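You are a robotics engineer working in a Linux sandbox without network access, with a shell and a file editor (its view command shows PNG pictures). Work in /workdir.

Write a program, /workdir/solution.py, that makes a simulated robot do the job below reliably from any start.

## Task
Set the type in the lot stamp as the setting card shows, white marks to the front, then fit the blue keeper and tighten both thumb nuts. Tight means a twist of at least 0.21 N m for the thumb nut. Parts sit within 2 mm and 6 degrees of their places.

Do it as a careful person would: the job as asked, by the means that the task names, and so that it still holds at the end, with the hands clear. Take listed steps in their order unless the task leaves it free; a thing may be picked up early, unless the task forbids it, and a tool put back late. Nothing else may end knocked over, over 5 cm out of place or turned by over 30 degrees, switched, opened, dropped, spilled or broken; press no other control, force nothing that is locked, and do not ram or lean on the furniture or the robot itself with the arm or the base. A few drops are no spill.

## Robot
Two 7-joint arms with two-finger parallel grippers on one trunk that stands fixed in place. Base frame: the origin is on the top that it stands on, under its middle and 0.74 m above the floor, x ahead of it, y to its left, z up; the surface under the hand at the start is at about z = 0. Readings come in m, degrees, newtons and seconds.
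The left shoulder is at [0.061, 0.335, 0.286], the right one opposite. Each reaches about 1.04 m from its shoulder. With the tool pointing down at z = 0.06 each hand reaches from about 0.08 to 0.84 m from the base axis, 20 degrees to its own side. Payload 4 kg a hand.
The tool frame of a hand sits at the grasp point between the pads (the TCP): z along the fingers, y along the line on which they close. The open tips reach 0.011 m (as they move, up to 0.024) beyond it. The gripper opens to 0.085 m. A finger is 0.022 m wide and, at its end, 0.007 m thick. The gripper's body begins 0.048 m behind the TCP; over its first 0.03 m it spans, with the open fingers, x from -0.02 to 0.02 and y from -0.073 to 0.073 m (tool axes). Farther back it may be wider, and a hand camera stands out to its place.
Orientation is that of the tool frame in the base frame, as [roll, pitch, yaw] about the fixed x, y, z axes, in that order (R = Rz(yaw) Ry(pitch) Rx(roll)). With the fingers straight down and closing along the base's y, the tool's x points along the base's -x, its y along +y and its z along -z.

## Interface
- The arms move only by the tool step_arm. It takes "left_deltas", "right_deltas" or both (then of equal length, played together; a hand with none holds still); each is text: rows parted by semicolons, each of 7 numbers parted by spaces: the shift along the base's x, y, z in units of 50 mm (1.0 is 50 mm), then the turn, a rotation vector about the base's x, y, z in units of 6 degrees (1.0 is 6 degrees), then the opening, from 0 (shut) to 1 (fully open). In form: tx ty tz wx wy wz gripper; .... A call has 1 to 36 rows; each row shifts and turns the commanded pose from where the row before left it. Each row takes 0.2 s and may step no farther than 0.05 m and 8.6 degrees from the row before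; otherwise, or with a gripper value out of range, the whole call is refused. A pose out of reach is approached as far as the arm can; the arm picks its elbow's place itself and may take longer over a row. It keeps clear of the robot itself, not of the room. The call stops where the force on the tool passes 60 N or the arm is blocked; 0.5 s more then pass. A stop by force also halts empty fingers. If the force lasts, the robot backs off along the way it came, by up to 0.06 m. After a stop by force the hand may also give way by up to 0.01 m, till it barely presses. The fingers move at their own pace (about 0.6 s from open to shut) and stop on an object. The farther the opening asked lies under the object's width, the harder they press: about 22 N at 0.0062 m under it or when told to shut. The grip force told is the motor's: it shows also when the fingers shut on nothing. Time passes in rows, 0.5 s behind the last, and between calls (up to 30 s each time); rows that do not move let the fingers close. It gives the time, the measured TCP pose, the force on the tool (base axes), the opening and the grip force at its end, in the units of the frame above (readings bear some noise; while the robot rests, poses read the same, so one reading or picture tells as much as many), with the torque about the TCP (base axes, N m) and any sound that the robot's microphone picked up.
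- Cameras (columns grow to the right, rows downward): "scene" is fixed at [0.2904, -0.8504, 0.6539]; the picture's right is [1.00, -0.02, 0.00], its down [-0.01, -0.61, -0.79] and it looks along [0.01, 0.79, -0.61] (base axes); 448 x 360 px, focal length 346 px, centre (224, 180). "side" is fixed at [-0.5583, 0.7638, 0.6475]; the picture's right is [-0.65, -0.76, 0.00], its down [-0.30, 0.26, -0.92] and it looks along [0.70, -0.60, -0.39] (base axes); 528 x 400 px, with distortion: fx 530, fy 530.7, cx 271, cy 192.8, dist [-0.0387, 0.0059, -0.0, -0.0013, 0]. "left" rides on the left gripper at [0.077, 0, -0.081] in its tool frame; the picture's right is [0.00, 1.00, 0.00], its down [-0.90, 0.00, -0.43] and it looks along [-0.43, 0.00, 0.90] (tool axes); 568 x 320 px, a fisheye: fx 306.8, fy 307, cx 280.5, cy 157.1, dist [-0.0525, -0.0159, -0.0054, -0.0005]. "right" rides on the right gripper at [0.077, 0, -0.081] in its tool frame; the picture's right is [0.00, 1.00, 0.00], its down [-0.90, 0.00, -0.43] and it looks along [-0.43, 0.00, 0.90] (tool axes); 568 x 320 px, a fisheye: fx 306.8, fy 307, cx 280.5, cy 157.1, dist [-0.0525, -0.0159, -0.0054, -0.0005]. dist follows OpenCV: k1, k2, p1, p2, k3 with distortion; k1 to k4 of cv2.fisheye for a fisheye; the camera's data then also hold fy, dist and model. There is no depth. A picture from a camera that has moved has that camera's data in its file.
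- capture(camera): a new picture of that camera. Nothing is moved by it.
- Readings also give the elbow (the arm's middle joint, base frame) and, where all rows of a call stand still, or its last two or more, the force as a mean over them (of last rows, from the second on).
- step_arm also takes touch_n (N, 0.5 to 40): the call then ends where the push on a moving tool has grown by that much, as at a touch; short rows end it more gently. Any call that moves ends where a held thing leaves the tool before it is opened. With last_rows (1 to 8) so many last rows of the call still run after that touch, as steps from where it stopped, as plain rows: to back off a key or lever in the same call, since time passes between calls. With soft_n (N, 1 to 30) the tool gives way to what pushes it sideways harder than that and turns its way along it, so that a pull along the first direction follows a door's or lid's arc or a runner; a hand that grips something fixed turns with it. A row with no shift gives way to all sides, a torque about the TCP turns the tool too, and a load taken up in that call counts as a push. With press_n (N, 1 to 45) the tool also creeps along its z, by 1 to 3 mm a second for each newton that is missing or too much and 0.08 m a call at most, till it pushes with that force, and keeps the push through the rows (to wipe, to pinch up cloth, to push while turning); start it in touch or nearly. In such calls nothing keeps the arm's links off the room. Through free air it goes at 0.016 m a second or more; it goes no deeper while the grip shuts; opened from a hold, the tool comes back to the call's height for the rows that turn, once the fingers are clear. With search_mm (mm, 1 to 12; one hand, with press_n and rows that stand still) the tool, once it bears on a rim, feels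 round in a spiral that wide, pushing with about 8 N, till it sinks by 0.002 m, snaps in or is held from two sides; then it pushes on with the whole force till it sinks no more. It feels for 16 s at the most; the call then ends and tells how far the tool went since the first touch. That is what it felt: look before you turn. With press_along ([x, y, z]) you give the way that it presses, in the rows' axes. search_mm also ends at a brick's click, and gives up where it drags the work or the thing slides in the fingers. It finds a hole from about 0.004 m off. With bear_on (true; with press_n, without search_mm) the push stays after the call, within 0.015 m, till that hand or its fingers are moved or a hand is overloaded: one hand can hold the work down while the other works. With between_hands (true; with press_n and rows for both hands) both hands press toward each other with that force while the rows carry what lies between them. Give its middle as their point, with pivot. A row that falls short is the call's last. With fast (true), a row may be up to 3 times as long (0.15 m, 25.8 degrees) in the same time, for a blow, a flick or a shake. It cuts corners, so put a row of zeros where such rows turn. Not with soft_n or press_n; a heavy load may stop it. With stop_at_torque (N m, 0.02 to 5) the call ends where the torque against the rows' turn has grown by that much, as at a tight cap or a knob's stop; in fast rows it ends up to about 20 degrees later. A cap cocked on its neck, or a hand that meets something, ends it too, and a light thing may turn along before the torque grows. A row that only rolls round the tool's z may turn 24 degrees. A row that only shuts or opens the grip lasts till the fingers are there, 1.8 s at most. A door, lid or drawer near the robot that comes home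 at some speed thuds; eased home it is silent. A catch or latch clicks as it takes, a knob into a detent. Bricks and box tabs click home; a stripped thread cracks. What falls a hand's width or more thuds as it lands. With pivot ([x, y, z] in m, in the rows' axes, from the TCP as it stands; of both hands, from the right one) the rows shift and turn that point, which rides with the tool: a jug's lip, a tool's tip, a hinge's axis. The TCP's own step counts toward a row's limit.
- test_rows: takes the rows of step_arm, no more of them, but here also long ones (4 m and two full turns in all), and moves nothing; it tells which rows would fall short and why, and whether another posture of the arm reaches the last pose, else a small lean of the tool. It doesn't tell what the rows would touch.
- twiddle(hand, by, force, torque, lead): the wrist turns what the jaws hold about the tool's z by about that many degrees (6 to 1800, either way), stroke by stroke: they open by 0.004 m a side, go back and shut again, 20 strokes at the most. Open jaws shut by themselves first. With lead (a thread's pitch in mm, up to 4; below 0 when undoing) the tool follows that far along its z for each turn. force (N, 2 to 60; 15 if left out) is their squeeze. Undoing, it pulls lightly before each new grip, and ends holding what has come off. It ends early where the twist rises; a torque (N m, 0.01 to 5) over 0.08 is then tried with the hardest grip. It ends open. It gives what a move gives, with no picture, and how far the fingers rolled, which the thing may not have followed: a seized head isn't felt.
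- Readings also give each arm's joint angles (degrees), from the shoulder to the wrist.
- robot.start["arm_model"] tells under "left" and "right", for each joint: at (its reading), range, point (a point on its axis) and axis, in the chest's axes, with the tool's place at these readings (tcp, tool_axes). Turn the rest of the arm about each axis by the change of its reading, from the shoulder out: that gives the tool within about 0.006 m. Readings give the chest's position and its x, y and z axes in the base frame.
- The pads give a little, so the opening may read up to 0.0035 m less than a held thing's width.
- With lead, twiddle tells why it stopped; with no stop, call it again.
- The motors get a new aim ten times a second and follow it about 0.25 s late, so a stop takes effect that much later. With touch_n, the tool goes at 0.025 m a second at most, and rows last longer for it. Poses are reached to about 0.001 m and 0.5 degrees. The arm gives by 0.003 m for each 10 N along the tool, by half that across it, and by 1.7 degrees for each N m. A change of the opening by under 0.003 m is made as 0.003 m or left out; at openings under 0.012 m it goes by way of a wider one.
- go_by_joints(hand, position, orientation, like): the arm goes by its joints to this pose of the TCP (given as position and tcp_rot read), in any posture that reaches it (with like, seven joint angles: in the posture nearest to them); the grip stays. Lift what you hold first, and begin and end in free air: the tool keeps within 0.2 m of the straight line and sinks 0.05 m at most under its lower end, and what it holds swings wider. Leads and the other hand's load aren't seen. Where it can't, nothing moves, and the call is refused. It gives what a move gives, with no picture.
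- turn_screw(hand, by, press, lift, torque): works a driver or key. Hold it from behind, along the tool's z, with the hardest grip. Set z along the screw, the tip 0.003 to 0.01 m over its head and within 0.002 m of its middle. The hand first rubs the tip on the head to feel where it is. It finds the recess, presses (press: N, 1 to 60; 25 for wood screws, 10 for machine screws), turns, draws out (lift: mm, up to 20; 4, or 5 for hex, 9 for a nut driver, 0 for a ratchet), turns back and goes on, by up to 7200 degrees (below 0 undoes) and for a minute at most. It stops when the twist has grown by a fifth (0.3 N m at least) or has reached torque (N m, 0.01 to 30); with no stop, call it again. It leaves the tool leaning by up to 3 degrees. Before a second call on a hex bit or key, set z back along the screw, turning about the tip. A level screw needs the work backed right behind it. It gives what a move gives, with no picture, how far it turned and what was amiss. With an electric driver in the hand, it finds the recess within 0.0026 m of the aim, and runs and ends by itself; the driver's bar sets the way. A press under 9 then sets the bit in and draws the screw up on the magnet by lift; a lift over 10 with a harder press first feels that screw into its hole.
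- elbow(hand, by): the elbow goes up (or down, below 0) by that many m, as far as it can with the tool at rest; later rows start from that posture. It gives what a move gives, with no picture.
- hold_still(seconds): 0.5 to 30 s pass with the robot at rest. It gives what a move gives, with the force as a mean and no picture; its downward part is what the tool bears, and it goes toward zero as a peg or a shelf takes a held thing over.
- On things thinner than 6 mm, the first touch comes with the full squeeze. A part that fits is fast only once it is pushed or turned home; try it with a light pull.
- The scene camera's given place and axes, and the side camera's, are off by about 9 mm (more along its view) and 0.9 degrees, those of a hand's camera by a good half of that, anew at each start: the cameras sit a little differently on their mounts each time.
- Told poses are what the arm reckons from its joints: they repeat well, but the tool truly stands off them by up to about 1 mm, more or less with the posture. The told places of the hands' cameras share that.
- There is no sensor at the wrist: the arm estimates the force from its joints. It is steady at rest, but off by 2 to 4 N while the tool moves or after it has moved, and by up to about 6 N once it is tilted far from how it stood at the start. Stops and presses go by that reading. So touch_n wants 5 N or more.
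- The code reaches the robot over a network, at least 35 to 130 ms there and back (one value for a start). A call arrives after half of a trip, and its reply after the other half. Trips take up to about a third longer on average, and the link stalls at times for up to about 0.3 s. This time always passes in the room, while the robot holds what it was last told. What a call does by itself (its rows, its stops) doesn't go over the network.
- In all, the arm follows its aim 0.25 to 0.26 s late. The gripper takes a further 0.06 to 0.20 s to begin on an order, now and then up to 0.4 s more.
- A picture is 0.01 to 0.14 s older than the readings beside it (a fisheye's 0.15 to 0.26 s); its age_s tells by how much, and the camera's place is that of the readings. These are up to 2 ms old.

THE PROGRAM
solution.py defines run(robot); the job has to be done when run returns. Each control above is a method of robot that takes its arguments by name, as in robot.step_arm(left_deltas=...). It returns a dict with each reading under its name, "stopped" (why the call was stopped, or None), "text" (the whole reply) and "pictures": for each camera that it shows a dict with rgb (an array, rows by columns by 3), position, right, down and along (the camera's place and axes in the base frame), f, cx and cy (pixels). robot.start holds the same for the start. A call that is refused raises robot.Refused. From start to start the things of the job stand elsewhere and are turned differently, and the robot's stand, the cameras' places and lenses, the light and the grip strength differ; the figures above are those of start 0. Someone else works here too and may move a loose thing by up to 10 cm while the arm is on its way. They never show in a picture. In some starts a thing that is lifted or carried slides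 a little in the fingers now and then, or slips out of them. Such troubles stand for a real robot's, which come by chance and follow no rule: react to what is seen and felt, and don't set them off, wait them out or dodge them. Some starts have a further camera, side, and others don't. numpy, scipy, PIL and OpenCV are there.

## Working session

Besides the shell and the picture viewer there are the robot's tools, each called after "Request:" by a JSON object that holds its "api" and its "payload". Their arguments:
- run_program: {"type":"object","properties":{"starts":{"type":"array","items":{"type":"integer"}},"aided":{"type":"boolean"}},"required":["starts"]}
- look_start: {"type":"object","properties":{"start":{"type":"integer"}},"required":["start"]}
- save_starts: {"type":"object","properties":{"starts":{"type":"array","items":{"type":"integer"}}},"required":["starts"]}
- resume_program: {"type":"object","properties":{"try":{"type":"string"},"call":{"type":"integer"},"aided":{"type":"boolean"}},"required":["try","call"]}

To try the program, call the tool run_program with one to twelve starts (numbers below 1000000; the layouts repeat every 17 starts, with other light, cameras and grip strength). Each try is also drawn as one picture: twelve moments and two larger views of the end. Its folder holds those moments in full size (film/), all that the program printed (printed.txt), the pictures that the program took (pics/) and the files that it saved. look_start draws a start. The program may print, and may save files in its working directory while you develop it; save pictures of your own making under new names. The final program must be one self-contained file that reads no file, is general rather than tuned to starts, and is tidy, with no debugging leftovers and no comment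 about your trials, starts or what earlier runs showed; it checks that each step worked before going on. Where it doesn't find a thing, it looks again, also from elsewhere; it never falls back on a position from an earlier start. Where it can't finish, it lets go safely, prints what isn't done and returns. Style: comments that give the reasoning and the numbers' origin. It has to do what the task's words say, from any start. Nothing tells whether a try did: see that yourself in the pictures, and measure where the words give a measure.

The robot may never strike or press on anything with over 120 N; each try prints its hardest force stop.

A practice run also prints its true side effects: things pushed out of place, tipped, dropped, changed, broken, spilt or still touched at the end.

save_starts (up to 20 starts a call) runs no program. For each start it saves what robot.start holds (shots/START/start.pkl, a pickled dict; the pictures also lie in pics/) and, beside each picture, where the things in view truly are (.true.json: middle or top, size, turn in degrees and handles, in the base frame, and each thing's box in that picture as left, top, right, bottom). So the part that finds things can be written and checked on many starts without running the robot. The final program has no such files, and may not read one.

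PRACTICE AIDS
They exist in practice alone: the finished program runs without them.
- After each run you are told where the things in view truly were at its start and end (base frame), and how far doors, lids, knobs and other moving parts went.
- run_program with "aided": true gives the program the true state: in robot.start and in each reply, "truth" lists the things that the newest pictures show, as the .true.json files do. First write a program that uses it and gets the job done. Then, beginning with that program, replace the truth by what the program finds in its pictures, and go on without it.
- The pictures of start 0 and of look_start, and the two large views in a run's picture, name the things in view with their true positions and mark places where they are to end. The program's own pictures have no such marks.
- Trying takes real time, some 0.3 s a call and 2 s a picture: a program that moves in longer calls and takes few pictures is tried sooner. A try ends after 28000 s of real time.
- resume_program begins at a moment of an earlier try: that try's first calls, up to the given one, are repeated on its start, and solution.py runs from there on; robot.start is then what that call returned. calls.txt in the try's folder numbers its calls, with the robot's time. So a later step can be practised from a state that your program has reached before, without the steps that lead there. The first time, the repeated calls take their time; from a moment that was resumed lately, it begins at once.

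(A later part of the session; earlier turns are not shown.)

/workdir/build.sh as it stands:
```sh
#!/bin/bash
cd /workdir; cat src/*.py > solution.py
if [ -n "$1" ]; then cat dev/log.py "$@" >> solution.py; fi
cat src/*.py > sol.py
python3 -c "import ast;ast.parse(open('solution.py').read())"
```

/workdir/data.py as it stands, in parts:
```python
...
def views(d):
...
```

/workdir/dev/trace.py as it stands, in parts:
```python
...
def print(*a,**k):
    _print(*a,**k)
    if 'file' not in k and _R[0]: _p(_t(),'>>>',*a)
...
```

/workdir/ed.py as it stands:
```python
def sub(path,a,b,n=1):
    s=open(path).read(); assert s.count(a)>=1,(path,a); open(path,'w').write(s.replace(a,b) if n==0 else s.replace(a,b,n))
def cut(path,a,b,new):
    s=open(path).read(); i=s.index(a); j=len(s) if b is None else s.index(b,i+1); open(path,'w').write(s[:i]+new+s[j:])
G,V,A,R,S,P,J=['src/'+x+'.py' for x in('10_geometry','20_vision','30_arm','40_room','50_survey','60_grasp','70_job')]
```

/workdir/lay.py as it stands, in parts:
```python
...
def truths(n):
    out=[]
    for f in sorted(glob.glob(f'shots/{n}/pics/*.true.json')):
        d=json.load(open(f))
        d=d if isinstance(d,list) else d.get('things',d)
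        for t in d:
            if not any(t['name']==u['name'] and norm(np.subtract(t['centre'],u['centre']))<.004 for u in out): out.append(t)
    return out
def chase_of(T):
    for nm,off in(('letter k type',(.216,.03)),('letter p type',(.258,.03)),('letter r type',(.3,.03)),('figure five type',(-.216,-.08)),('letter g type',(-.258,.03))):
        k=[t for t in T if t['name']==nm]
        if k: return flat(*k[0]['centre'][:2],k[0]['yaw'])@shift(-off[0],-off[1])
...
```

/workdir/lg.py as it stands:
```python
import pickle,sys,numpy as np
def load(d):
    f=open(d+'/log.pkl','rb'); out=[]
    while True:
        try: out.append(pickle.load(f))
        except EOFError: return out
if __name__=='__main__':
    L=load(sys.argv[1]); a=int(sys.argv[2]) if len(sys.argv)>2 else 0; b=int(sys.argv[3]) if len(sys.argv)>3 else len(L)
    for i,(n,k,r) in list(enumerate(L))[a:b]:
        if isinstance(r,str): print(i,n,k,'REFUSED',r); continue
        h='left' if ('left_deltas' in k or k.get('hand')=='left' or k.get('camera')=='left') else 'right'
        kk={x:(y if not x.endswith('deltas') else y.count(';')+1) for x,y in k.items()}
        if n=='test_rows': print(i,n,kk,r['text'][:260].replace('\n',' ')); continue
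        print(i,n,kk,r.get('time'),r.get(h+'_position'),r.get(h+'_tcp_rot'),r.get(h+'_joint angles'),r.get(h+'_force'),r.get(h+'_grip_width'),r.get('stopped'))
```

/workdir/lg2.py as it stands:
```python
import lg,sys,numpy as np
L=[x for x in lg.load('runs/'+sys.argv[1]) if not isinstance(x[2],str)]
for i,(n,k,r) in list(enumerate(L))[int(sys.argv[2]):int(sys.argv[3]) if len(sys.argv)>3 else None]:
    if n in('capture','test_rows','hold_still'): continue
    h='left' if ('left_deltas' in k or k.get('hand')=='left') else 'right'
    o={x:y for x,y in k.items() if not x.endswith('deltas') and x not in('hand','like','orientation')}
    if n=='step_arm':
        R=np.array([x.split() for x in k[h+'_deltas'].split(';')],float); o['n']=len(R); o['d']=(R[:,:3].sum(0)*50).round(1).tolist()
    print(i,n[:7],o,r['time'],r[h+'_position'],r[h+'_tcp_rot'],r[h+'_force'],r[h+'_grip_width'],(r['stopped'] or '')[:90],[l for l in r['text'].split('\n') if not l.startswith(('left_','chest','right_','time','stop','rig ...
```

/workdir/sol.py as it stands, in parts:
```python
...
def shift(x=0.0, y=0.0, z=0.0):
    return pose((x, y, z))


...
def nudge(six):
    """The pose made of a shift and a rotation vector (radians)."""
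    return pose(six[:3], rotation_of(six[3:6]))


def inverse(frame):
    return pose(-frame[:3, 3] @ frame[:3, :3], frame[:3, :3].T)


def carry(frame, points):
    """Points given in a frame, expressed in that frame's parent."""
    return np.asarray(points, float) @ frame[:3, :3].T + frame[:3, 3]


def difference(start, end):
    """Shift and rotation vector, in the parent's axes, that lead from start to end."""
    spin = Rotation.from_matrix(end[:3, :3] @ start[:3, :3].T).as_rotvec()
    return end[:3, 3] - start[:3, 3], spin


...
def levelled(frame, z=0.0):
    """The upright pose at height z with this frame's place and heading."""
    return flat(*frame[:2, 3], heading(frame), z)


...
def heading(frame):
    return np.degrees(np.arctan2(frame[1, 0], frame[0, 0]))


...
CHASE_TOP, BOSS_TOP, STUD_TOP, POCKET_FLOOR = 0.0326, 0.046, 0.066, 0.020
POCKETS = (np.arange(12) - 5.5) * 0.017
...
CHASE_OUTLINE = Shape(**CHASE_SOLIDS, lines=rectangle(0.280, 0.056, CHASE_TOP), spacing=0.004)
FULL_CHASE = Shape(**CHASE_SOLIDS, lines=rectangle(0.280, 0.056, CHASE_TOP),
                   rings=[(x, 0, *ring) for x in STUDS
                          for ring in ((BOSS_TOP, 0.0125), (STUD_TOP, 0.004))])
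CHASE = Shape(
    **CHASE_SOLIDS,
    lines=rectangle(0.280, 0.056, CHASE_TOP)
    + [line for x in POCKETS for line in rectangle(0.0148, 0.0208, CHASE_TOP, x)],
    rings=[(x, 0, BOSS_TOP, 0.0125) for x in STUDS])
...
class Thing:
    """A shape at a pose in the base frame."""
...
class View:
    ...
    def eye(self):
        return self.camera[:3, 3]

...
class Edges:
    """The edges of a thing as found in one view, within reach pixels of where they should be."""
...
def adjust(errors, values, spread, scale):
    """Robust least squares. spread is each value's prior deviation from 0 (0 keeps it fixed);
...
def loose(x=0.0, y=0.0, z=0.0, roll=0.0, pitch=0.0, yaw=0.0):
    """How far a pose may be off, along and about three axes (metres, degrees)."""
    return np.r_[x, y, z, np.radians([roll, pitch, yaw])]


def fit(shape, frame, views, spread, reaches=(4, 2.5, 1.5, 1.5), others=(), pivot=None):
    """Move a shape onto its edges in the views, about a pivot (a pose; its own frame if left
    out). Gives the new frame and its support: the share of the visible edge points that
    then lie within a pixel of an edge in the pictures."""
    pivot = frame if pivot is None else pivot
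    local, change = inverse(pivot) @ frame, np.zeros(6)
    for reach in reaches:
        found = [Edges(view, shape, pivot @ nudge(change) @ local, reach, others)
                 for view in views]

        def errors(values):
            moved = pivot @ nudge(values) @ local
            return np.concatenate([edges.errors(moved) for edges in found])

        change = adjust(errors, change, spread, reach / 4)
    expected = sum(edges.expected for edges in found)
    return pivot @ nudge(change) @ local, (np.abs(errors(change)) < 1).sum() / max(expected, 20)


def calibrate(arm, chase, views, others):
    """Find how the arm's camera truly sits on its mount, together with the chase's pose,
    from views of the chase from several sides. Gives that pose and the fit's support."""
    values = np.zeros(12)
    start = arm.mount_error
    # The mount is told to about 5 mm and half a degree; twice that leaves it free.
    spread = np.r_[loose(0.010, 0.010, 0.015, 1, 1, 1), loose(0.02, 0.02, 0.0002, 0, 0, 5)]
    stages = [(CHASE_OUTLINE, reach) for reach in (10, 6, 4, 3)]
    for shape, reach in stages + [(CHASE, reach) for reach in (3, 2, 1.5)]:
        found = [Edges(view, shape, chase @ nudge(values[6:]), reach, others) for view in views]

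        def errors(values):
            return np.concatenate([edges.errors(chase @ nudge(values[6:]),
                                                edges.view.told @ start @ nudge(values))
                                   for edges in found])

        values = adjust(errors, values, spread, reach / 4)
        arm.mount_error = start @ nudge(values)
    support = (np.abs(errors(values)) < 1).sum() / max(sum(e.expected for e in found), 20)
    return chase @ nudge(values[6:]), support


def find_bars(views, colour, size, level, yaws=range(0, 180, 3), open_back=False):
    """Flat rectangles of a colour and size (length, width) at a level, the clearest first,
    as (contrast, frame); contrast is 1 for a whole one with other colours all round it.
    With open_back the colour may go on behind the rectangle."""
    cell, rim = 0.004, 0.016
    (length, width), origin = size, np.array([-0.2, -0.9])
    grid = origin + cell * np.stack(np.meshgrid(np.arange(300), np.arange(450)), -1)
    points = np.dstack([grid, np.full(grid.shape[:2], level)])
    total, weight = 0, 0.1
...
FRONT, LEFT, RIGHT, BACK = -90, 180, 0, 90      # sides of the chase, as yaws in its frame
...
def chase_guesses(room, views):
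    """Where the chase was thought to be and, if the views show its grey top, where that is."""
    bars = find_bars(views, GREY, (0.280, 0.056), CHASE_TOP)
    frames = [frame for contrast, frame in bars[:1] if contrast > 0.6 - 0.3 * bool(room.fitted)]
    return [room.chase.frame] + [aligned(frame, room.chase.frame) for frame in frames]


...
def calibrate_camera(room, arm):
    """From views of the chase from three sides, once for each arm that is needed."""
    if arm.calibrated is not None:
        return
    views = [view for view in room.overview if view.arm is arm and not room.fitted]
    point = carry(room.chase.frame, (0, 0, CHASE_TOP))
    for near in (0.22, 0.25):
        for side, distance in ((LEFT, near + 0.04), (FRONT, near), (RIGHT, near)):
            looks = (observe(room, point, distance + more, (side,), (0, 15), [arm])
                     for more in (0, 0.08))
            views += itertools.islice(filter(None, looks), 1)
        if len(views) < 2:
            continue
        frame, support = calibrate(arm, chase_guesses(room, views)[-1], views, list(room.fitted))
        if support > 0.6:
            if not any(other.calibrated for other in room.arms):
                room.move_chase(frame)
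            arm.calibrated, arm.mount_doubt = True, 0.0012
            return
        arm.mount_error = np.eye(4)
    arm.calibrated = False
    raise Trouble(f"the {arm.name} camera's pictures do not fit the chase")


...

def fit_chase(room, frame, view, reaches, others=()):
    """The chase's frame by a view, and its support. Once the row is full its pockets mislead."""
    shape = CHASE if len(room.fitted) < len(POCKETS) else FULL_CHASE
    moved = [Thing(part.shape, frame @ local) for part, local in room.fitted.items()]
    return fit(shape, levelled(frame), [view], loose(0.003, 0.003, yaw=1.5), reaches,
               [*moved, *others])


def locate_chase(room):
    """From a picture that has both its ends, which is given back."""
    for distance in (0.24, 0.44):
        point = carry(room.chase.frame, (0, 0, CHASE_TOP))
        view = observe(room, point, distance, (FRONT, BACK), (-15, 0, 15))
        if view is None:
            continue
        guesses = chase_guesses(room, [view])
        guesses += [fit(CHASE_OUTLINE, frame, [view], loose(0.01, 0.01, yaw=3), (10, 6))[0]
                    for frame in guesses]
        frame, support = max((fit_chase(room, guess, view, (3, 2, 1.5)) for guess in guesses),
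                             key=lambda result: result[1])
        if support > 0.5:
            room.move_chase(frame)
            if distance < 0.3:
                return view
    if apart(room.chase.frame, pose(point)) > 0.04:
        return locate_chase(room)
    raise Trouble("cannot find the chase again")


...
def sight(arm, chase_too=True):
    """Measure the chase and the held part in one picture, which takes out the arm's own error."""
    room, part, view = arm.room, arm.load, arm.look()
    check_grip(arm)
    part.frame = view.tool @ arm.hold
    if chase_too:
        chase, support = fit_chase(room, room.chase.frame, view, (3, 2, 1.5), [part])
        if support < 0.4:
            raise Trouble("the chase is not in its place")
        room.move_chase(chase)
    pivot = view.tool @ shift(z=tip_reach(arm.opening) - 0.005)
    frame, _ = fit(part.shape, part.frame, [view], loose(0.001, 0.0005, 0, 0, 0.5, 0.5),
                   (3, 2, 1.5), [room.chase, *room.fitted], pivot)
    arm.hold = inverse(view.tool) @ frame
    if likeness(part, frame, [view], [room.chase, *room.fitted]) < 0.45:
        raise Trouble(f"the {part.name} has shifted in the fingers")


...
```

```bash
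cd /workdir && cat > e.py <<'E'
from ed import *
cut(V,'def calibrate(arm, chase, views, others):','def find_bars(','''def calibrate(arm, chase, views, others):
    """Find how the arm's camera truly sits on its mount, together with the chase's pose,
    from views of the chase from several sides. Gives that pose and the fit's support."""
    # The mount is told to about 5 mm and half a degree; twice that leaves it free.
    spread = np.r_[loose(0.010, 0.010, 0.015, 1, 1, 1), loose(0.02, 0.02, 0.0002, 0, 0, 5)]
    stages = [(CHASE_OUTLINE, 10), (CHASE_OUTLINE, 5), (CHASE, 3), (CHASE, 2), (CHASE, 1.5)]

    def errors(values):
        return np.concatenate([edges.errors(chase @ nudge(values[6:]),
                                            edges.view.told @ nudge(values)) for edges in found])

    # From over half a pocket off the fit settles on the wrong pockets, so it gets nine starts.
    results = []
    for offset in itertools.product((0, -0.008, 0.008), (0, -0.008, 0.008), [0]):
        drift = np.mean([view.told[:3, :3] @ offset for view in views], 0) @ chase[:3, :3]
        values = np.r_[offset, 0, 0, 0, drift[:2], 0, 0, 0, 0]
        for shape, reach in stages:
            arm.mount_error = nudge(values)
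            found = [Edges(view, shape, chase @ nudge(values[6:]), reach, others)
                     for view in views]
            values = adjust(errors, values, spread, reach / 4)
        results.append((support_of(errors(values), found), values))
    support, values = max(results, key=lambda result: result[0])
    arm.mount_error = nudge(values)
    return chase @ nudge(values[6:]), support


''')
sub(V,'''    expected = sum(edges.expected for edges in found)
    return pivot @ nudge(change) @ local, (np.abs(errors(change)) < 1).sum() / max(expected, 20)
''','''    return pivot @ nudge(change) @ local, support_of(errors(change), found)
''')
sub(V,'''def fit(shape, frame, views, spread''','''def support_of(errors, found):
    """The share of the visible edge points that lie within a pixel of an edge in the pictures."""
    return (np.abs(errors) < 1).sum() / max(sum(edges.expected for edges in found), 20)


def fit(shape, frame, views, spread''')
sub(V,'''    out). Gives the new frame and its support: the share of the visible edge points that
    then lie within a pixel of an edge in the pictures."""''','''    out). Gives the new frame and its support."""''')
E
python3 e.py; ./build.sh dev/trace.py; cat > t8.py <<'E'
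from data import *
import sys,time,sol,glob
_s=sol.support_of; S=[]
def so(*a): r=_s(*a); S.append(r); return r
sol.support_of=so
for run in ['029_start%d'%i for i in(5,6,7,8)]+['028_start0','028_start2','026_start3']:
    room,V=views('runs/'+run); n=int(run.split('start')[1]); C=lay.chase_of(lay.truths(n))
    calls=[(int(l.split('#')[1].split()[0]),l.split()[3],int(l.split('n=')[1].split()[0])) for l in open(f'runs/{run}/trace.txt') if ' calibrate ' in l]
    for c,name,k in calls:
        a=[x for x in room.arms if x.name==name][0]; W=[v for v in V if v.arm is a and v.call<=c+1][-k:]
        room.chase=Thing(CHASE,C); a.mount_error=np.eye(4); t=time.time(); G=chase_guesses(room,W)[-1]; t1=time.time(); S.clear()
        F,sup=calibrate(a,G,W,[]); D=inverse(C)@F
        print(run,name,k,np.round(S,2),(D[:2,3]*1000).round(1),round(heading(D),2),(a.mount_error[:3,3]*1000).round(1),np.degrees(difference(np.eye(4),a.mount_error)[1]).round(2),'%.1f %.1f'%(t1-t,time.time()-t1))
E
python3 t8.py
```

```text
029_start5 right 7 [0.92 0.82 0.92 0.79 0.83 0.92 0.82 0.82 0.83] [-0.2 -0.1] 0.1 [-0.2  5.4  2. ] [ 0.09 -0.51  0.33] 0.5 1.4
029_start5 left 3 [0.96 0.96 0.59 0.51 0.5  0.28 0.96 0.96 0.59] [0.  0.3] -0.54 [ 4.8 -2.5 -5.4] [ 0.17 -0.09  0.98] 0.4 0.6
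029_start6 right 7 [0.94 0.83 0.95 0.81 0.84 0.94 0.83 0.84 0.85] [-0.7  0.2] -0.05 [-0.6  2.2 11.3] [ 0.34 -0.25  0.06] 0.4 1.5
029_start6 left 3 [0.96 0.96 0.96 0.96 0.75 0.96 0.75 0.75 0.41] [ 0.3 -0.3] -0.95 [-2.2  3.3 -4.1] [-0.31 -0.09  0.95] 0.4 0.7
029_start7 right 7 [0.82 0.82 0.82 0.77 0.82 0.77 0.92 0.92 0.92] [-1.5 -0.3] 0.1 [8.9 0.7 5.7] [-0.17 -0.08 -0.32] 0.4 1.5
029_start8 right 7 [0.94 0.84 0.94 0.84 0.84 0.84 0.84 0.84 0.83] [0.2 1.2] -0.01 [-0.7  3.3  6. ] [-0.16  0.39  0.74] 0.4 1.5
029_start8 left 3 [0.98 0.98 0.67 0.5  0.53 0.43 0.98 0.98 0.64] [0.3 0.4] 0.47 [ 2.  -4.5 -1.6] [-0.21  0.27 -0.24] 0.4 0.7
028_start0 right 7 [0.9  0.9  0.9  0.9  0.8  0.79 0.8  0.8  0.79] [-1.   0.7] 0.03 [-2.5 -2.6 -3.2] [-0.01  0.47 -0.46] 0.4 1.5
028_start2 right 7 [0.9  0.82 0.9  0.81 0.81 0.9  0.82 0.82 0.81] [-0.   0.4] -0.04 [-0.9  3.6  0.5] [-0.59 -0.16 -0.2 ] 0.4 1.5
026_start3 right 7 [0.93 0.84 0.93 0.93 0.84 0.93 0.75 0.84 0.76] [-0.5 -0.2] 0.07 [-3.6  4.5 -4.9] [-0.48 -0.26 -0.4 ] 0.4 1.6
```

```bash
cd /workdir && cat > e.py <<'E'
from ed import *
sub(S,'''    point = carry(room.chase.frame, (0, 0, CHASE_TOP))
    for near in (0.22, 0.25):
        for side, distance in ((LEFT, near + 0.04), (FRONT, near), (RIGHT, near)):
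            looks''','''    for near in (0.22, 0.25):
        # Only views from far apart tell a turn of the camera from a turn of the chase.
        for side, x, distance in ((LEFT, 0, near + 0.04), (FRONT, -0.1, near), (FRONT, 0.1, near),
                                  (RIGHT, 0, near)):
            point = carry(room.chase.frame, (x, 0, CHASE_TOP))
            looks''')
sub(S,"if len(views) < 2:\n            continue\n        frame, support = calibrate","if len(views) < 3:\n            continue\n        frame, support = calibrate")
sub(S,"        if support > 0.6:\n            if not any","        if support > 0.75:\n            if not any")
cut(J,'def fit_chase(','def locate_chase','''def fit_chase(room, frame, view, others=()):
    """The chase's frame by a view, and its support. Once the row is full its pockets mislead."""
    shape = CHASE if len(room.fitted) < len(POCKETS) else FULL_CHASE
    hiding = [*others, *(Thing(part.shape, frame @ local) for part, local in room.fitted.items())]
    # Its edges lie close together, so several short searches are safer than a long one.
    fits = [fit(shape, levelled(frame) @ shift(x, y), [view], loose(0.003, 0.003, yaw=1.5),
                (3, 2, 1.5), hiding) for x, y in itertools.product((0, -0.002, 0.002), repeat=2)]
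    return max(fits, key=lambda result: result[1])


''')
sub(J,"fit_chase(room, guess, view, (3, 2, 1.5))","fit_chase(room, guess, view)")
sub(J,"fit_chase(room, room.chase.frame, view, (3, 2, 1.5), [part])","fit_chase(room, room.chase.frame, view, [part])")
E
python3 e.py; ./build.sh dev/trace.py; python3 lg2.py 029_start5 343 392 | cut -c1-260
```

```text
345 step_ar {'n': 19, 'd': [-114.5, -501.0, 271.0]} 526.9 [0.2599, -0.6762, 0.3602] [-179.9, 0.3, -175.9] [0.4, 0.6, 0.7] 0.0314  
351 step_ar {'n': 24, 'd': [-30.1, -580.8, -235.0]} 533.1 [0.3754, -0.0513, 0.125] [179.8, -15.9, -90.3] [0.3, 0.2, 1.8] 0.0282  
357 elbow {'by': 0.3} 535.1 [0.3752, -0.0513, 0.1251] [179.8, -15.9, -90.2] [0.9, 2.0, -0.8] 0.0282  ['left hand out of reach, approached as far as the arm can: row 1']
364 step_ar {'n': 18, 'd': [-151.2, -5.2, 234.9]} 540.1 [0.2242, -0.0561, 0.3601] [-179.9, 0.0, -90.5] [-1.3, -1.2, 0.3] 0.0282  
365 go_by_j {'position': [0.22397226846267027, -0.0565467674134702, 0.36]} 546.7 [0.2237, -0.0561, 0.3598] [-180.0, 0.2, 29.0] [-0.2, -2.0, 1.5] 0.0282  
371 step_ar {'n': 4, 'd': [0.0, 0.0, 40.0]} 548.8 [0.2241, -0.0564, 0.4] [-180.0, 0.2, 29.0] [1.2, -0.1, 0.5] 0.0282  
373 step_ar {'n': 22, 'd': [-9.6, -220.0, -281.7]} 554.8 [0.2147, -0.2762, 0.1184] [-179.9, -15.2, -89.9] [-0.1, 1.7, 1.8] 0.0851  
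378 step_ar {'n': 26, 'd': [2.5, -35.2, 6.7]} 564.5 [0.2171, -0.3104, 0.1246] [179.9, 0.1, 28.6] [-0.4, 1.2, 2.1] 0.0288  ['left hand out of reach, approached as far as the arm can: row 24 (row 24: the arm would meet the other arm; short by 0.002 m and 6.0 deg
379 step_ar {'n': 1, 'd': [-0.1, -1.0, 0.4]} 565.4 [0.217, -0.3103, 0.1247] [179.9, 0.1, 28.6] [-0.2, 1.1, 1.9] 0.0288  ['left hand out of reach, approached as far as the arm can: row 1 (row 1: the arm would meet the other arm; short by 0.001 m and 6.0 degrees
380 step_ar {'n': 5, 'd': [-0.0, 0.1, 40.0]} 566.2 [0.217, -0.3103, 0.1248] [179.9, 0.1, 28.6] [-0.7, 1.1, 1.9] 0.0288  ['left hand out of reach, approached as far as the arm can: row 1 (row 1: the arm would meet the other arm; short by 0.008 m and 0.0 degrees
381 step_ar {'n': 4, 'd': [-0.0, 0.1, 39.9]} 567.0 [0.217, -0.3103, 0.1247] [179.9, 0.1, 28.6] [-0.4, 1.1, 1.9] 0.0288  ['left hand out of reach, approached as far as the arm can: row 1 (row 1: the arm would meet the other arm; short by 0.01 m and 0.0 degrees)
385 step_ar {'n': 23, 'd': [-2.2, 34.8, -6.5]} 573.0 [0.2148, -0.2765, 0.118] [179.8, -15.0, -89.9] [-0.6, -1.4, 3.3] 0.0851  
389 step_ar {'n': 26, 'd': [2.6, -35.1, 6.9]} 580.3 [0.2175, -0.3103, 0.1252] [180.0, -0.2, 35.6] [-0.2, -0.4, 0.1] 0.0288  
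```

Request:
{"api": "run_program", "payload": {"starts": [10,11,1,16]}}

```text
start 10: the program ran to its end; ended at 218 s after 123 calls; force stops 0; side effects: none; picture: runs/030_start10/film.png
truly, at the start (base frame, m): letter p type middle [0.224, -0.066, 0.027], turned -135.0 degrees; figure seven type middle [0.678, 0.388, 0.027], turned -135.0 degrees; brass spacer middle [0.09, -0.063, 0.017], turned -131.0 degrees; figure two type middle [0.571, 0.436, 0.027], turned -135.0 degrees; figure five type middle [0.482, 0.347, 0.027], turned -135.0 degrees; figure four type middle [0.511, 0.377, 0.027], turned -135.0 degrees; figure three type middle [0.541, 0.406, 0.027], turned -135.0 degrees; brass spacer middle [0.12, -0.08, 0.01], turned 40.0 degrees; letter g type middle [0.589, 0.299, 0.027], turned -135.0 degrees; letter r type middle [0.194, -0.096, 0.027], turned -135.0 degrees; letter k type middle [0.254, -0.036, 0.027], turned -135.0 degrees; figure one type middle [0.6, 0.466, 0.027], turned -135.0 degrees; keeper plate middle [0.268, 0.386, 0.004], turned 9.0 degrees; thumb nut middle [0.211, 0.074, 0.008], turned -155.0 degrees; thumb nut middle [0.123, 0.069, 0.008], turned 55.0 degrees; setting card middle [0.49, -0.034, 0.133], turned -131.0 degrees
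truly, at the end (base frame, m): letter p type middle [0.224, -0.066, 0.027], turned -135.0 degrees; figure seven type middle [0.678, 0.388, 0.027], turned -135.0 degrees; brass spacer middle [0.09, -0.063, 0.017], turned -131.0 degrees; figure two type middle [0.571, 0.436, 0.027], turned -135.0 degrees; figure five type middle [0.482, 0.347, 0.027], turned -135.0 degrees; figure four type middle [0.511, 0.377, 0.027], turned -135.0 degrees; figure three type middle [0.541, 0.406, 0.027], turned -135.0 degrees; brass spacer middle [0.12, -0.08, 0.01], turned 40.0 degrees; letter g type middle [0.589, 0.299, 0.027], turned -135.0 degrees; letter r type middle [0.194, -0.096, 0.027], turned -135.0 degrees; letter k type middle [0.254, -0.036, 0.027], turned -135.0 degrees; figure one type middle [0.6, 0.466, 0.027], turned -135.0 degrees; keeper plate middle [0.268, 0.386, 0.004], turned 9.0 degrees; thumb nut middle [0.211, 0.074, 0.008], turned -155.0 degrees; thumb nut middle [0.123, 0.069, 0.008], turned 55.0 degrees; type chase middle [0.385, 0.138, 0.033], turned -135.0 degrees
Stopped, because there is no way to take the spacer. Not done: pocket 1, pocket 2, pocket 3, pocket 4, pocket 5, pocket 6, pocket 7, pocket 8, pocket 9, pocket 10, pocket 11, pocket 12, the keeper, the left thumb nut, the right thumb nut.

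start 11: the program ran to its end; ended at 1997 s after 1015 calls; force stops 0; side effects: none; picture: runs/030_start11/film.png
truly, at the start (base frame, m): letter p type middle [0.405, -0.388, 0.027], turned -90.0 degrees; figure seven type middle [0.405, 0.254, 0.027], turned -90.0 degrees; brass spacer middle [0.263, -0.245, 0.014], turned -168.0 degrees; figure two type middle [0.295, 0.212, 0.027], turned -90.0 degrees; figure five type middle [0.295, 0.086, 0.027], turned -90.0 degrees; figure four type middle [0.295, 0.128, 0.027], turned -90.0 degrees; figure three type middle [0.295, 0.17, 0.027], turned -90.0 degrees; brass spacer middle [0.455, -0.308, 0.017], turned -28.0 degrees; letter g type middle [0.405, 0.128, 0.027], turned -90.0 degrees; letter r type middle [0.405, -0.43, 0.027], turned -90.0 degrees; letter k type middle [0.405, -0.346, 0.027], turned -90.0 degrees; figure one type middle [0.295, 0.254, 0.027], turned -90.0 degrees; keeper plate middle [0.257, -0.187, 0.004], turned -78.0 degrees; thumb nut middle [0.171, -0.244, 0.008], turned -98.0 degrees; thumb nut middle [0.207, -0.431, 0.008], turned -86.0 degrees; setting card middle [0.589, -0.101, 0.133], turned -92.0 degrees
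truly, at the end (base frame, m): letter p type middle [0.375, -0.224, 0.039], turned -90.0 degrees; figure seven type middle [0.375, -0.207, 0.039], turned -90.0 degrees; brass spacer middle [0.375, -0.104, 0.037], turned -91.0 degrees; figure two type middle [0.375, -0.172, 0.039], turned -90.0 degrees; figure five type middle [0.375, -0.155, 0.039], turned -89.0 degrees; figure four type middle [0.375, -0.138, 0.039], turned -90.0 degrees; figure three type middle [0.375, -0.121, 0.039], turned -91.0 degrees; brass spacer middle [0.375, -0.19, 0.037], turned 90.0 degrees; letter g type middle [0.375, -0.087, 0.039], turned -90.0 degrees; letter r type middle [0.375, -0.071, 0.039], turned -90.0 degrees; letter k type middle [0.375, -0.053, 0.039], turned -90.0 degrees; figure one type middle [0.375, -0.037, 0.039], turned -89.0 degrees; keeper plate middle [0.375, -0.131, 0.05], turned 90.0 degrees; thumb nut middle [0.375, -0.252, 0.062], turned 140.0 degrees; thumb nut middle [0.375, -0.008, 0.062], turned 167.0 degrees; letter c type middle [0.405, 0.212, 0.027], turned -90.0 degrees
Trying again for pocket 2: the piece of type is not between the fingers.
Trying again for pocket 5: the left arm did not arrive: stopped in row 4 (left hand): the held thing left the tool; the commanded pose is now the measured one.
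Trying again for pocket 11: the left arm did not arrive: stopped in row 11 (left hand): the held thing left the tool; the commanded pose is now the measured one.
Trying again for pocket 11: the piece of type is not between the fingers.
Trying again for the left thumb nut: the right arm finds no way to [ 0.21  -0.436  0.125].
Trying again for the right thumb nut: the thumb nut does not go into its place.
Trying again for the right thumb nut: the thumb nut is not in its seat.
Stopped, because cannot find the thumb nut again. Not done: the right thumb nut.

start 1: the program ran to its end; ended at 852 s after 543 calls; force stops 0; side effects: none; picture: runs/030_start1/film.png
truly, at the start (base frame, m): letter p type middle [0.355, -0.238, 0.027], turned -90.0 degrees; figure seven type middle [0.355, 0.404, 0.027], turned -90.0 degrees; brass spacer middle [0.273, -0.47, 0.017], turned 72.0 degrees; figure two type middle [0.245, 0.362, 0.027], turned -90.0 degrees; figure five type middle [0.245, 0.236, 0.027], turned -90.0 degrees; figure four type middle [0.245, 0.278, 0.027], turned -90.0 degrees; figure three type middle [0.245, 0.32, 0.027], turned -90.0 degrees; brass spacer middle [0.163, -0.267, 0.017], turned -56.0 degrees; letter g type middle [0.355, 0.278, 0.027], turned -90.0 degrees; letter r type middle [0.355, -0.28, 0.027], turned -90.0 degrees; letter k type middle [0.355, -0.196, 0.027], turned -90.0 degrees; figure one type middle [0.245, 0.404, 0.027], turned -90.0 degrees; keeper plate middle [0.142, 0.067, 0.004], turned 72.0 degrees; thumb nut middle [0.183, -0.113, 0.008], turned -79.0 degrees; thumb nut middle [0.231, -0.308, 0.008], turned 155.0 degrees; setting card middle [0.555, -0.096, 0.133], turned -91.0 degrees
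truly, at the end (base frame, m): letter p type middle [0.325, -0.073, 0.039], turned -90.0 degrees; figure seven type middle [0.325, -0.056, 0.039], turned -90.0 degrees; brass spacer middle [0.325, -0.039, 0.037], turned -90.0 degrees; figure two type middle [0.325, -0.022, 0.039], turned -90.0 degrees; figure five type middle [0.325, -0.005, 0.039], turned -90.0 degrees; figure four type middle [0.325, 0.012, 0.039], turned -90.0 degrees; figure three type middle [0.325, 0.029, 0.039], turned -90.0 degrees; brass spacer middle [0.325, 0.046, 0.037], turned 90.0 degrees; letter g type middle [0.325, 0.063, 0.039], turned -91.0 degrees; letter r type middle [0.325, 0.08, 0.039], turned -90.0 degrees; letter k type middle [0.325, 0.097, 0.039], turned -90.0 degrees; figure one type middle [0.325, 0.113, 0.039], turned -90.0 degrees; keeper plate middle [0.401, 0.016, 0.004], turned -93.0 degrees; thumb nut middle [0.183, -0.113, 0.008], turned -79.0 degrees; thumb nut middle [0.231, -0.308, 0.008], turned 155.0 degrees; type chase middle [0.325, 0.02, 0.033], turned -90.0 degrees
   REFUSED go_by_joints it found no way there; nothing moved
Trying again for pocket 1: the right arm finds no way to [0.245 0.398 0.125].
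Trying again for the keeper: the left arm did not arrive: stopped in row 17 (left hand): the held thing left the tool; the commanded pose is now the measured one.
Stopped, because there is no place to put the keeper down. Not done: the keeper, the left thumb nut, the right thumb nut.

start 16: the program ran to its end; ended at 543 s after 347 calls; force stops 0; side effects: none; picture: runs/030_start16/film.png
truly, at the start (base frame, m): letter p type middle [0.405, -0.388, 0.027], turned -90.0 degrees; figure seven type middle [0.405, 0.254, 0.027], turned -90.0 degrees; brass spacer middle [0.218, -0.386, 0.017], turned 57.0 degrees; figure two type middle [0.295, 0.212, 0.027], turned -90.0 degrees; figure five type middle [0.295, 0.086, 0.027], turned -90.0 degrees; figure four type middle [0.295, 0.128, 0.027], turned -90.0 degrees; figure three type middle [0.295, 0.17, 0.027], turned -90.0 degrees; brass spacer middle [0.435, -0.223, 0.017], turned 155.0 degrees; letter g type middle [0.405, 0.128, 0.027], turned -90.0 degrees; letter r type middle [0.405, -0.43, 0.027], turned -90.0 degrees; letter k type middle [0.405, -0.346, 0.027], turned -90.0 degrees; figure one type middle [0.295, 0.254, 0.027], turned -90.0 degrees; keeper plate middle [0.128, 0.069, 0.004], turned 102.0 degrees; thumb nut middle [0.305, -0.27, 0.008], turned -57.0 degrees; thumb nut middle [0.293, -0.474, 0.008], turned -123.0 degrees; setting card middle [0.597, -0.196, 0.133], turned -88.0 degrees
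truly, at the end (base frame, m): letter p type middle [0.405, -0.388, 0.027], turned -90.0 degrees; figure seven type middle [0.405, 0.254, 0.027], turned -90.0 degrees; brass spacer middle [0.218, -0.386, 0.017], turned 57.0 degrees; figure two type middle [0.295, 0.212, 0.027], turned -90.0 degrees; figure five type middle [0.295, 0.086, 0.027], turned -90.0 degrees; figure four type middle [0.295, 0.128, 0.027], turned -90.0 degrees; figure three type middle [0.295, 0.17, 0.027], turned -90.0 degrees; brass spacer middle [0.435, -0.223, 0.017], turned 155.0 degrees; letter g type middle [0.335, 0.123, 0.01], turned -121.0 degrees; letter r type middle [0.375, -0.07, 0.039], turned -90.0 degrees; letter k type middle [0.375, -0.054, 0.039], turned -89.0 degrees; figure one type middle [0.375, -0.036, 0.039], turned -90.0 degrees; keeper plate middle [0.128, 0.069, 0.004], turned 102.0 degrees; thumb nut middle [0.305, -0.27, 0.008], turned -57.0 degrees; thumb nut middle [0.293, -0.474, 0.008], turned -123.0 degrees; letter f type middle [0.405, 0.17, 0.027], turned -90.0 degrees
Trying again for pocket 4: the right arm did not arrive: stopped in row 5 (right hand): the held thing left the tool; the commanded pose is now the measured one.
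Trying again for pocket 4: the piece of type is not between the fingers.
Trying again for pocket 4: the piece of type is not between the fingers.
Trying again for pocket 4: the piece of type is not between the fingers.
Trying again for pocket 4: the piece of type is not between the fingers.
Trying again for pocket 4: the piece of type is not between the fingers.
Trying again for pocket 4: the piece of type is not between the fingers.
Trying again for pocket 4: the piece of type is not between the fingers.
Stopped, because the piece of type could not be fitted. Not done: pocket 4, pocket 5, pocket 6, pocket 7, pocket 8, pocket 9, pocket 10, pocket 11, pocket 12, the keeper, the left thumb nut, the right thumb nut.
```

```bash
cd /workdir; cut -c1-150 runs/030_start10/trace.txt | tail -14; echo; grep -n "pocket 4" -A14 runs/030_start16/trace.txt | head -24| cut -c1-170; echo; grep -n "== the keeper" -A12 runs/030_start1/trace.txt | cut -c1-170; echo; grep -v "confirm True\|sight\|insert (" runs/030_start11/trace.txt | cut -c1-150 | tail -n +8
```

```text
 124.1 #77 scores [0.84 0.92 0.86 0.91 0.91 0.84 0.91 0.88 0.92 0.91] margins [0.06 0.25 0.14 0.15 0.27 0.19 0.25 0.29 0.25 0.09]
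 144.5 #86 recognise SPACER n=2 0.76 (351.0 -66.5 -0.1|-176.4 0.0)
 157.1 #94 recognise SPACER n=2 0.92 (343.1 -17.4 9.9|-5.5 90.0)
 170.2 #99 recognise SPACER n=3 0.88 (343.2 -17.5 9.9|-5.2 90.0)
 185.8 #107 recognise NUT n=2 0.75 (234.8 -137.5 -0.1|131.1 0.0)
 198.4 #115 recognise NUT n=2 0.98 (167.4 -78.3 -1.4|101.3 3.6)
 212.0 #121 recognise NUT n=3 0.89 (168.2 -78.6 -0.1|130.6 0.0)
 212.0 #121 survey 1KRG_3452_7P
 212.0 #121 next_move == pocket 1 piece of type left 0/0 
 212.0 #121 next_move == pocket 5 spacer left 45/45 DETOUR
 212.0 #121 next_move TROUBLE there is no way to take the spacer
 212.0 #121 >>> Stopped, because there is no way to take the spacer. Not done: pocket 1, pocket 2, pocket 3, pocket 4, pocket 5, pocket 6, pocket 7, p
 216.2 #122 free_hand 
 217.8 #123 free_hand 

41: 342.0 #212 next_move == pocket 4 piece of type right 0/0 
42- 348.6 #218 confirm True (-257.7 30.4 8.0|0.6 0.0) sup 0.73 like 0.82
43- 353.6 #222 confirm True (-257.3 30.2 8.0|0.7 0.0) sup 0.81 like 0.89
44- 358.5 #225 take TROUBLE the right arm did not arrive: stopped in row 5 (right hand): the held thing left the tool; the commanded pose is now the measured one
45: 358.5 #225 >>> Trying again for pocket 4: the right arm did not arrive: stopped in row 5 (right hand): the held thing left the tool; the commanded pose is now the mea
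46- 360.1 #226 free_hand 
47- 363.8 #230 confirm False (-256.9 30.3 87.1|0.4 0.2) sup 0.27 like 
48- 366.9 #234 confirm False (-258.3 29.9 8.0|-0.4 0.0) sup 0.38 like 
49- 379.4 #240 look_down [-0.26  0.03  0.  ]
50- 403.0 #250 recognise TYPE n=2 0.90 (-262.3 -56.6 10.0|149.6 90.0)
51- 409.6 #254 recognise TYPE n=3 0.90 (-262.4 -56.7 10.0|149.6 90.0)
52- 409.6 #254 relocate 
53: 409.6 #254 next_move == pocket 4 piece of type right 45/45 DETOUR
54- 418.1 #258 confirm True (-262.3 -56.2 10.0|149.3 90.0) sup 0.94 like 1.00
55- 422.9 #262 confirm False (-262.3 -56.2 10.0|149.3 90.0) sup 0.00 like 
56- 422.9 #262 take TROUBLE the piece of type is not between the fingers
57: 422.9 #262 >>> Trying again for pocket 4: the piece of type is not between the fingers.
58- 425.5 #263 free_hand 
59- 431.0 #267 confirm True (-262.5 -56.7 10.0|149.5 90.0) sup 0.84 like 1.00
60: 431.0 #267 next_move == pocket 4 piece of type right 45/45 DETOUR
61- 436.3 #271 confirm True (-262.7 -56.9 10.0|149.3 90.0) sup 0.96 like 1.00
62- 441.3 #275 confirm False (-262.7 -56.9 10.0|149.3 90.0) sup 0.00 like 
63- 441.3 #275 take TROUBLE the piece of type is not between the fingers
64: 441.3 #275 >>> Trying again for pocket 4: the piece of type is not between the fingers.

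134: 810.2 #522 next_move == the keeper keeper left 0/0 
135- 821.4 #527 confirm True (-46.6 -183.3 0.0|162.1 0.0) sup 0.89 like 1.00
136- 826.0 #531 confirm True (-46.5 -183.1 0.0|162.0 0.0) sup 0.87 like 1.00
137- 843.4 #537 call left go_by_joints  
138- 847.2 #539 insert TROUBLE the left arm did not arrive: stopped in row 17 (left hand): the held thing left the tool; the commanded pose is now the measured one
139- 847.2 #539 >>> Trying again for the keeper: the left arm did not arrive: stopped in row 17 (left hand): the held thing left the tool; the commanded pose is now the m
140- 848.7 #540 free_hand TROUBLE there is no place to put the keeper down
141- 848.7 #540 install TROUBLE there is no place to put the keeper down
142- 848.7 #540 >>> Stopped, because there is no place to put the keeper down. Not done: the keeper, the left thumb nut, the right thumb nut.
143- 850.5 #541 free_hand 
144- 852.0 #542 free_hand 

  98.3 #57 calibrate right n=8 sup 0.92 [ 0.7 -0.2 -4.1]
 106.1 #61 find_keeper (57.0 -118.0 -0.1|-167.9 0.0)
 137.2 #72 call right go_by_joints  
 153.0 #88 scores [0.86 0.91 0.81 0.9  0.89 0.87 0.87 0.87 0.91 0.91] margins [0.06 0.17 0.08 0.17 0.22 0.17 0.2  0.22 0.19 0.06]
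 171.2 #97 recognise NUT n=2 1.00 (300.8 -168.0 -0.1|87.1 0.0)
 185.3 #105 recognise NUT n=2 1.00 (113.4 -204.1 -0.1|94.6 0.0)
 197.6 #113 recognise SPACER n=2 0.90 (111.8 -98.1 4.9|-77.0 57.9)
 210.4 #118 recognise SPACER n=3 0.90 (111.9 -98.0 4.5|-75.6 57.7)
 225.5 #126 recognise SPACER n=2 0.88 (178.6 80.1 -0.1|-117.1 0.0)
 225.5 #126 survey 1KRG_3452_7P
 225.5 #126 next_move == pocket 1 piece of type right 0/0 
 225.5 #126 next_move == pocket 5 spacer left 3/60 DETOUR
 262.1 #146 calibrate left n=4 sup 0.95 [-1.5  2.2  3.4]
 262.1 #146 next_move == pocket 12 piece of type right 0/0 
 262.1 #146 next_move == the left thumb nut thumb nut left 15/15 DETOUR
 262.1 #146 next_move == pocket 1 piece of type left 8/8 
 294.9 #169 next_move == pocket 2 piece of type left 16/16 
 306.2 #179 confirm False (214.5 30.5 8.0|1.7 0.0) sup 0.53 like 0.34
 306.2 #179 take TROUBLE the piece of type is not between the fingers
 306.2 #179 >>> Trying again for pocket 2: the piece of type is not between the fingers.
 308.4 #180 free_hand 
 311.2 #184 next_move == pocket 2 piece of type left 16/16 
 339.9 #207 next_move == pocket 3 piece of type right 0/0 
 376.6 #232 next_move == pocket 4 piece of type right 0/0 
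 407.6 #257 next_move == pocket 5 spacer left 3/60 DETOUR
 429.4 #269 take TROUBLE the left arm did not arrive: stopped in row 4 (left hand): the held thing left the tool; the commanded pose is now the measur
 429.4 #269 >>> Trying again for pocket 5: the left arm did not arrive: stopped in row 4 (left hand): the held thing left the tool; the commanded pose
 431.6 #270 free_hand 
 437.1 #274 confirm False (113.7 -97.9 19.9|-76.3 57.7) sup 0.14 like 
 440.0 #278 confirm False (112.4 -97.7 4.6|-75.5 57.7) sup 0.20 like 
 450.8 #286 call left go_by_joints  
 456.9 #295 look_down [ 0.12 -0.11  0.  ]
 466.2 #303 recognise SPACER n=2 0.31 (51.6 -109.4 7.0|-88.2 90.0)
 479.4 #309 recognise SPACER n=3 0.18 (53.0 -126.9 0.0|-110.2 0.0)
 486.3 #313 recognise SPACER n=4 0.17 (52.1 -128.3 0.0|-174.8 0.0)
 496.7 #317 look_down [0.   0.12 0.  ]
 500.9 #321 look_down [-0.25 -0.08  0.  ]
 512.8 #329 recognise SPACER n=2 0.86 (1.2 -122.4 5.0|-76.4 57.4)
 526.2 #335 recognise SPACER n=3 0.87 (1.3 -122.3 4.7|-75.6 57.2)
 526.2 #335 relocate 
 526.2 #335 next_move == pocket 5 spacer left 3/60 DETOUR
 567.6 #351 call left go_by_joints  
 579.9 #357 stand 
 579.9 #357 next_move == pocket 5 spacer left 0/0 
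 612.7 #380 next_move == pocket 6 piece of type left 0/0 
 642.9 #403 next_move == pocket 7 piece of type left 0/0 
 673.2 #427 next_move == pocket 8 piece of type left 0/0 
 702.9 #451 next_move == pocket 9 piece of type left 0/0 
 735.4 #475 next_move == pocket 10 spacer left 8/8 
 767.5 #498 next_move == pocket 11 piece of type left 0/0 
 784.9 #511 insert TROUBLE the left arm did not arrive: stopped in row 11 (left hand): the held thing left the tool; the commanded pose is now the mea
 784.9 #511 >>> Trying again for pocket 11: the left arm did not arrive: stopped in row 11 (left hand): the held thing left the tool; the commanded po
 786.6 #512 free_hand 
 789.6 #516 confirm False (-251.7 74.8 87.4|1.8 0.1) sup 0.31 like 
 793.3 #520 confirm False (-384.8 29.5 8.0|0.6 0.0) sup 0.31 like 
 795.1 #521 call left elbow  
 807.2 #524 call left go_by_joints  
 811.6 #528 look_down [-0.25  0.07  0.  ]
 822.5 #536 recognise TYPE n=2 0.87 (-280.7 69.9 0.0|-176.8 0.0)
 840.8 #545 turn_right_way True
 840.8 #545 relocate 
 840.8 #545 next_move == pocket 11 piece of type left 0/0 DETOUR
 854.5 #553 confirm False (-280.4 68.2 0.0|2.4 0.0) sup 0.59 like 0.45
 854.5 #553 take TROUBLE the piece of type is not between the fingers
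 854.5 #553 >>> Trying again for pocket 11: the piece of type is not between the fingers.
 857.0 #554 free_hand 
 862.7 #558 next_move == pocket 11 piece of type left 0/0 DETOUR
 890.7 #575 stand 
 890.7 #575 next_move == pocket 11 piece of type left 0/0 
 923.0 #599 next_move == pocket 12 piece of type right 0/0 
 970.6 #629 locate_chase sup 0.83 0.83 0.83 0.83 (375.3, -129.4, -90.04)
 970.6 #629 check_row 
 974.2 #633 locate_chase sup 0.89 0.90 0.90 0.90 (375.2, -129.3, -89.98)
 978.2 #637 next_move == the keeper keeper right 10/10 
1011.9 #660 next_move == the left thumb nut thumb nut right 15/15 DETOUR
1014.6 #661 call right elbow  
1029.1 #664 call right go_by_joints  
1029.1 #664 take TROUBLE the right arm finds no way to [ 0.21  -0.436  0.125]
1029.1 #664 >>> Trying again for the left thumb nut: the right arm finds no way to [ 0.21  -0.436  0.125].
1031.4 #665 free_hand 
1039.7 #669 next_move == the left thumb nut thumb nut right 15/15 DETOUR
1059.7 #672 call right go_by_joints  
1087.9 #689 stand 
1087.9 #689 next_move == the left thumb nut thumb nut right 0/0 
1120.9 #709 wiggle 0.0014 (-121.3 -0.0 61.3|-0.3 0.1)
1182.1 #711 call right twiddle (900, 0.3, 800.0, [0.3751, -0.0074, 0.0916]) 
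1256.1 #715 call right twiddle (900, 0.3, 900.0, [0.375, -0.0074, 0.088]) 
1309.7 #719 call right twiddle (np.float64(892.1252157555331), 0.3, 476.0, [0.3751, -0.008, 0.0857]) the twist at the wrist rose to the torque asked f
1322.5 #722 call right twiddle (45, 0.35, 1.0, [0.3751, -0.0077, 0.0855]) the twist at the wrist rose to the torque asked for
1335.2 #725 call right twiddle (45, 0.35, 1.0, [0.375, -0.0075, 0.0855]) the twist at the wrist rose to the torque asked for
1336.4 #727 tighten 
1339.0 #730 next_move == the right thumb nut thumb nut left 0/0 
1375.5 #752 wiggle 0.0014 (123.6 0.4 68.8|-0.3 0.4)
1385.6 #757 wiggle 0.0028 (121.8 -0.6 67.5|-0.3 0.0)
1385.6 #757 insert TROUBLE the thumb nut does not go into its place
1385.6 #757 >>> Trying again for the right thumb nut: the thumb nut does not go into its place.
1399.0 #765 stand 
1401.0 #766 free_hand 
1404.4 #770 next_move == the right thumb nut thumb nut left 0/0 
1431.3 #790 wiggle 0.0014 (123.4 1.1 66.0|-0.4 0.4)
1442.6 #796 wiggle 0.0028 (127.7 -0.0 61.7|-0.1 0.8)
1506.5 #798 call left twiddle (900, 0.3, 860.0, [0.3751, -0.2524, 0.0911]) 
1579.4 #802 call left twiddle (900, 0.3, 900.0, [0.3747, -0.2523, 0.088]) 
1631.4 #806 call left twiddle (900, 0.3, 399.0, [0.3749, -0.2525, 0.0863]) the twist at the wrist rose to the torque asked for
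1644.3 #809 call left twiddle (45, 0.35, 1.0, [0.3749, -0.2525, 0.0862]) the twist at the wrist rose to the torque asked for
1656.7 #812 call left twiddle (45, 0.35, 1.0, [0.3749, -0.2523, 0.086]) the twist at the wrist rose to the torque asked for
1657.9 #814 tighten 
1660.5 #817 confirm False (122.0 0.0 54.0|0.0 0.0) sup 0.18 like 
1660.5 #817 >>> Trying again for the right thumb nut: the thumb nut is not in its seat.
1662.1 #818 free_hand 
1665.9 #822 confirm False (122.0 0.0 54.0|0.0 0.0) sup 0.28 like 
1669.8 #826 confirm False (-0.8 -100.2 0.0|-0.0 0.0) sup 0.00 like 
1673.9 #830 look_down [0.12 0.   0.  ]
1679.6 #834 look_down [0.   0.12 0.  ]
1690.7 #842 recognise NUT n=2 0.32 (136.4 12.6 14.0|-119.5 90.0)
1708.3 #851 recognise NUT n=3 0.26 (123.5 -24.7 14.0|120.0 90.0)
1714.3 #855 recognise NUT n=4 0.36 (139.1 5.7 14.0|-61.9 90.0)
1721.4 #859 look_down [-0.25 -0.08  0.  ]
1725.5 #863 look_down [ 0.  -0.2  0. ]
1737.1 #871 recognise NUT n=2 0.20 (131.9 4.6 14.0|-150.4 90.0)
1754.6 #880 recognise NUT n=3 0.20 (131.9 4.6 14.0|-150.4 90.0)
1760.6 #884 recognise NUT n=4 0.33 (124.4 15.5 14.0|28.2 90.0)
1767.6 #890 look_down [ 0.3  -0.08  0.  ]
1779.8 #899 look_down [0.35 0.12 0.  ]
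1791.6 #905 look_down [-0.35  0.12  0.  ]
1802.4 #910 look_down [ 0.4  -0.25  0.  ]
1812.6 #918 recognise NUT n=2 0.45 (305.6 27.0 14.0|-0.1 90.0)
1824.4 #923 recognise NUT n=3 0.50 (306.8 27.2 14.0|0.1 90.0)
1830.4 #927 recognise NUT n=4 0.42 (303.9 11.2 14.0|-179.8 90.0)
1842.1 #930 call right go_by_joints  
1846.5 #934 look_down [-0.4  -0.25  0.  ]
1862.6 #943 recognise NUT n=2 0.57 (-261.2 25.5 14.0|90.2 90.0)
1868.6 #947 recognise NUT n=3 0.53 (-249.9 26.2 14.0|0.0 90.0)
1874.7 #951 recognise NUT n=4 0.51 (-261.2 26.1 14.0|89.6 90.0)
1893.3 #961 recognise NUT n=2 0.24 (-297.7 6.6 14.0|176.2 90.0)
1899.2 #965 recognise NUT n=3 0.15 (-298.0 6.4 14.0|174.6 90.0)
1905.2 #969 recognise NUT n=4 0.25 (-288.1 16.7 14.0|-90.3 90.0)
1922.9 #978 recognise NUT n=2 0.51 (-371.1 25.3 14.0|-87.9 90.0)
1928.8 #982 recognise NUT n=3 0.16 (-344.1 19.4 14.0|6.4 90.0)
1934.8 #986 recognise NUT n=4 0.35 (-382.3 33.6 14.0|1.3 90.0)
1961.4 #996 call left go_by_joints  
1980.8 #1005 recognise NUT n=2 0.25 (-620.8 -213.5 14.0|-71.0 90.0)
1987.0 #1009 recognise NUT n=3 0.05 (-622.7 -198.2 14.0|-1.7 90.0)
1993.0 #1013 recognise NUT n=4 0.18 (-635.6 -214.7 14.0|111.0 90.0)
1993.0 #1013 relocate TROUBLE cannot find the thumb nut again
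1993.0 #1013 install TROUBLE cannot find the thumb nut again
1993.0 #1013 >>> Stopped, because cannot find the thumb nut again. Not done: the right thumb nut.
1995.1 #1014 free_hand 
1996.6 #1015 free_hand 
```

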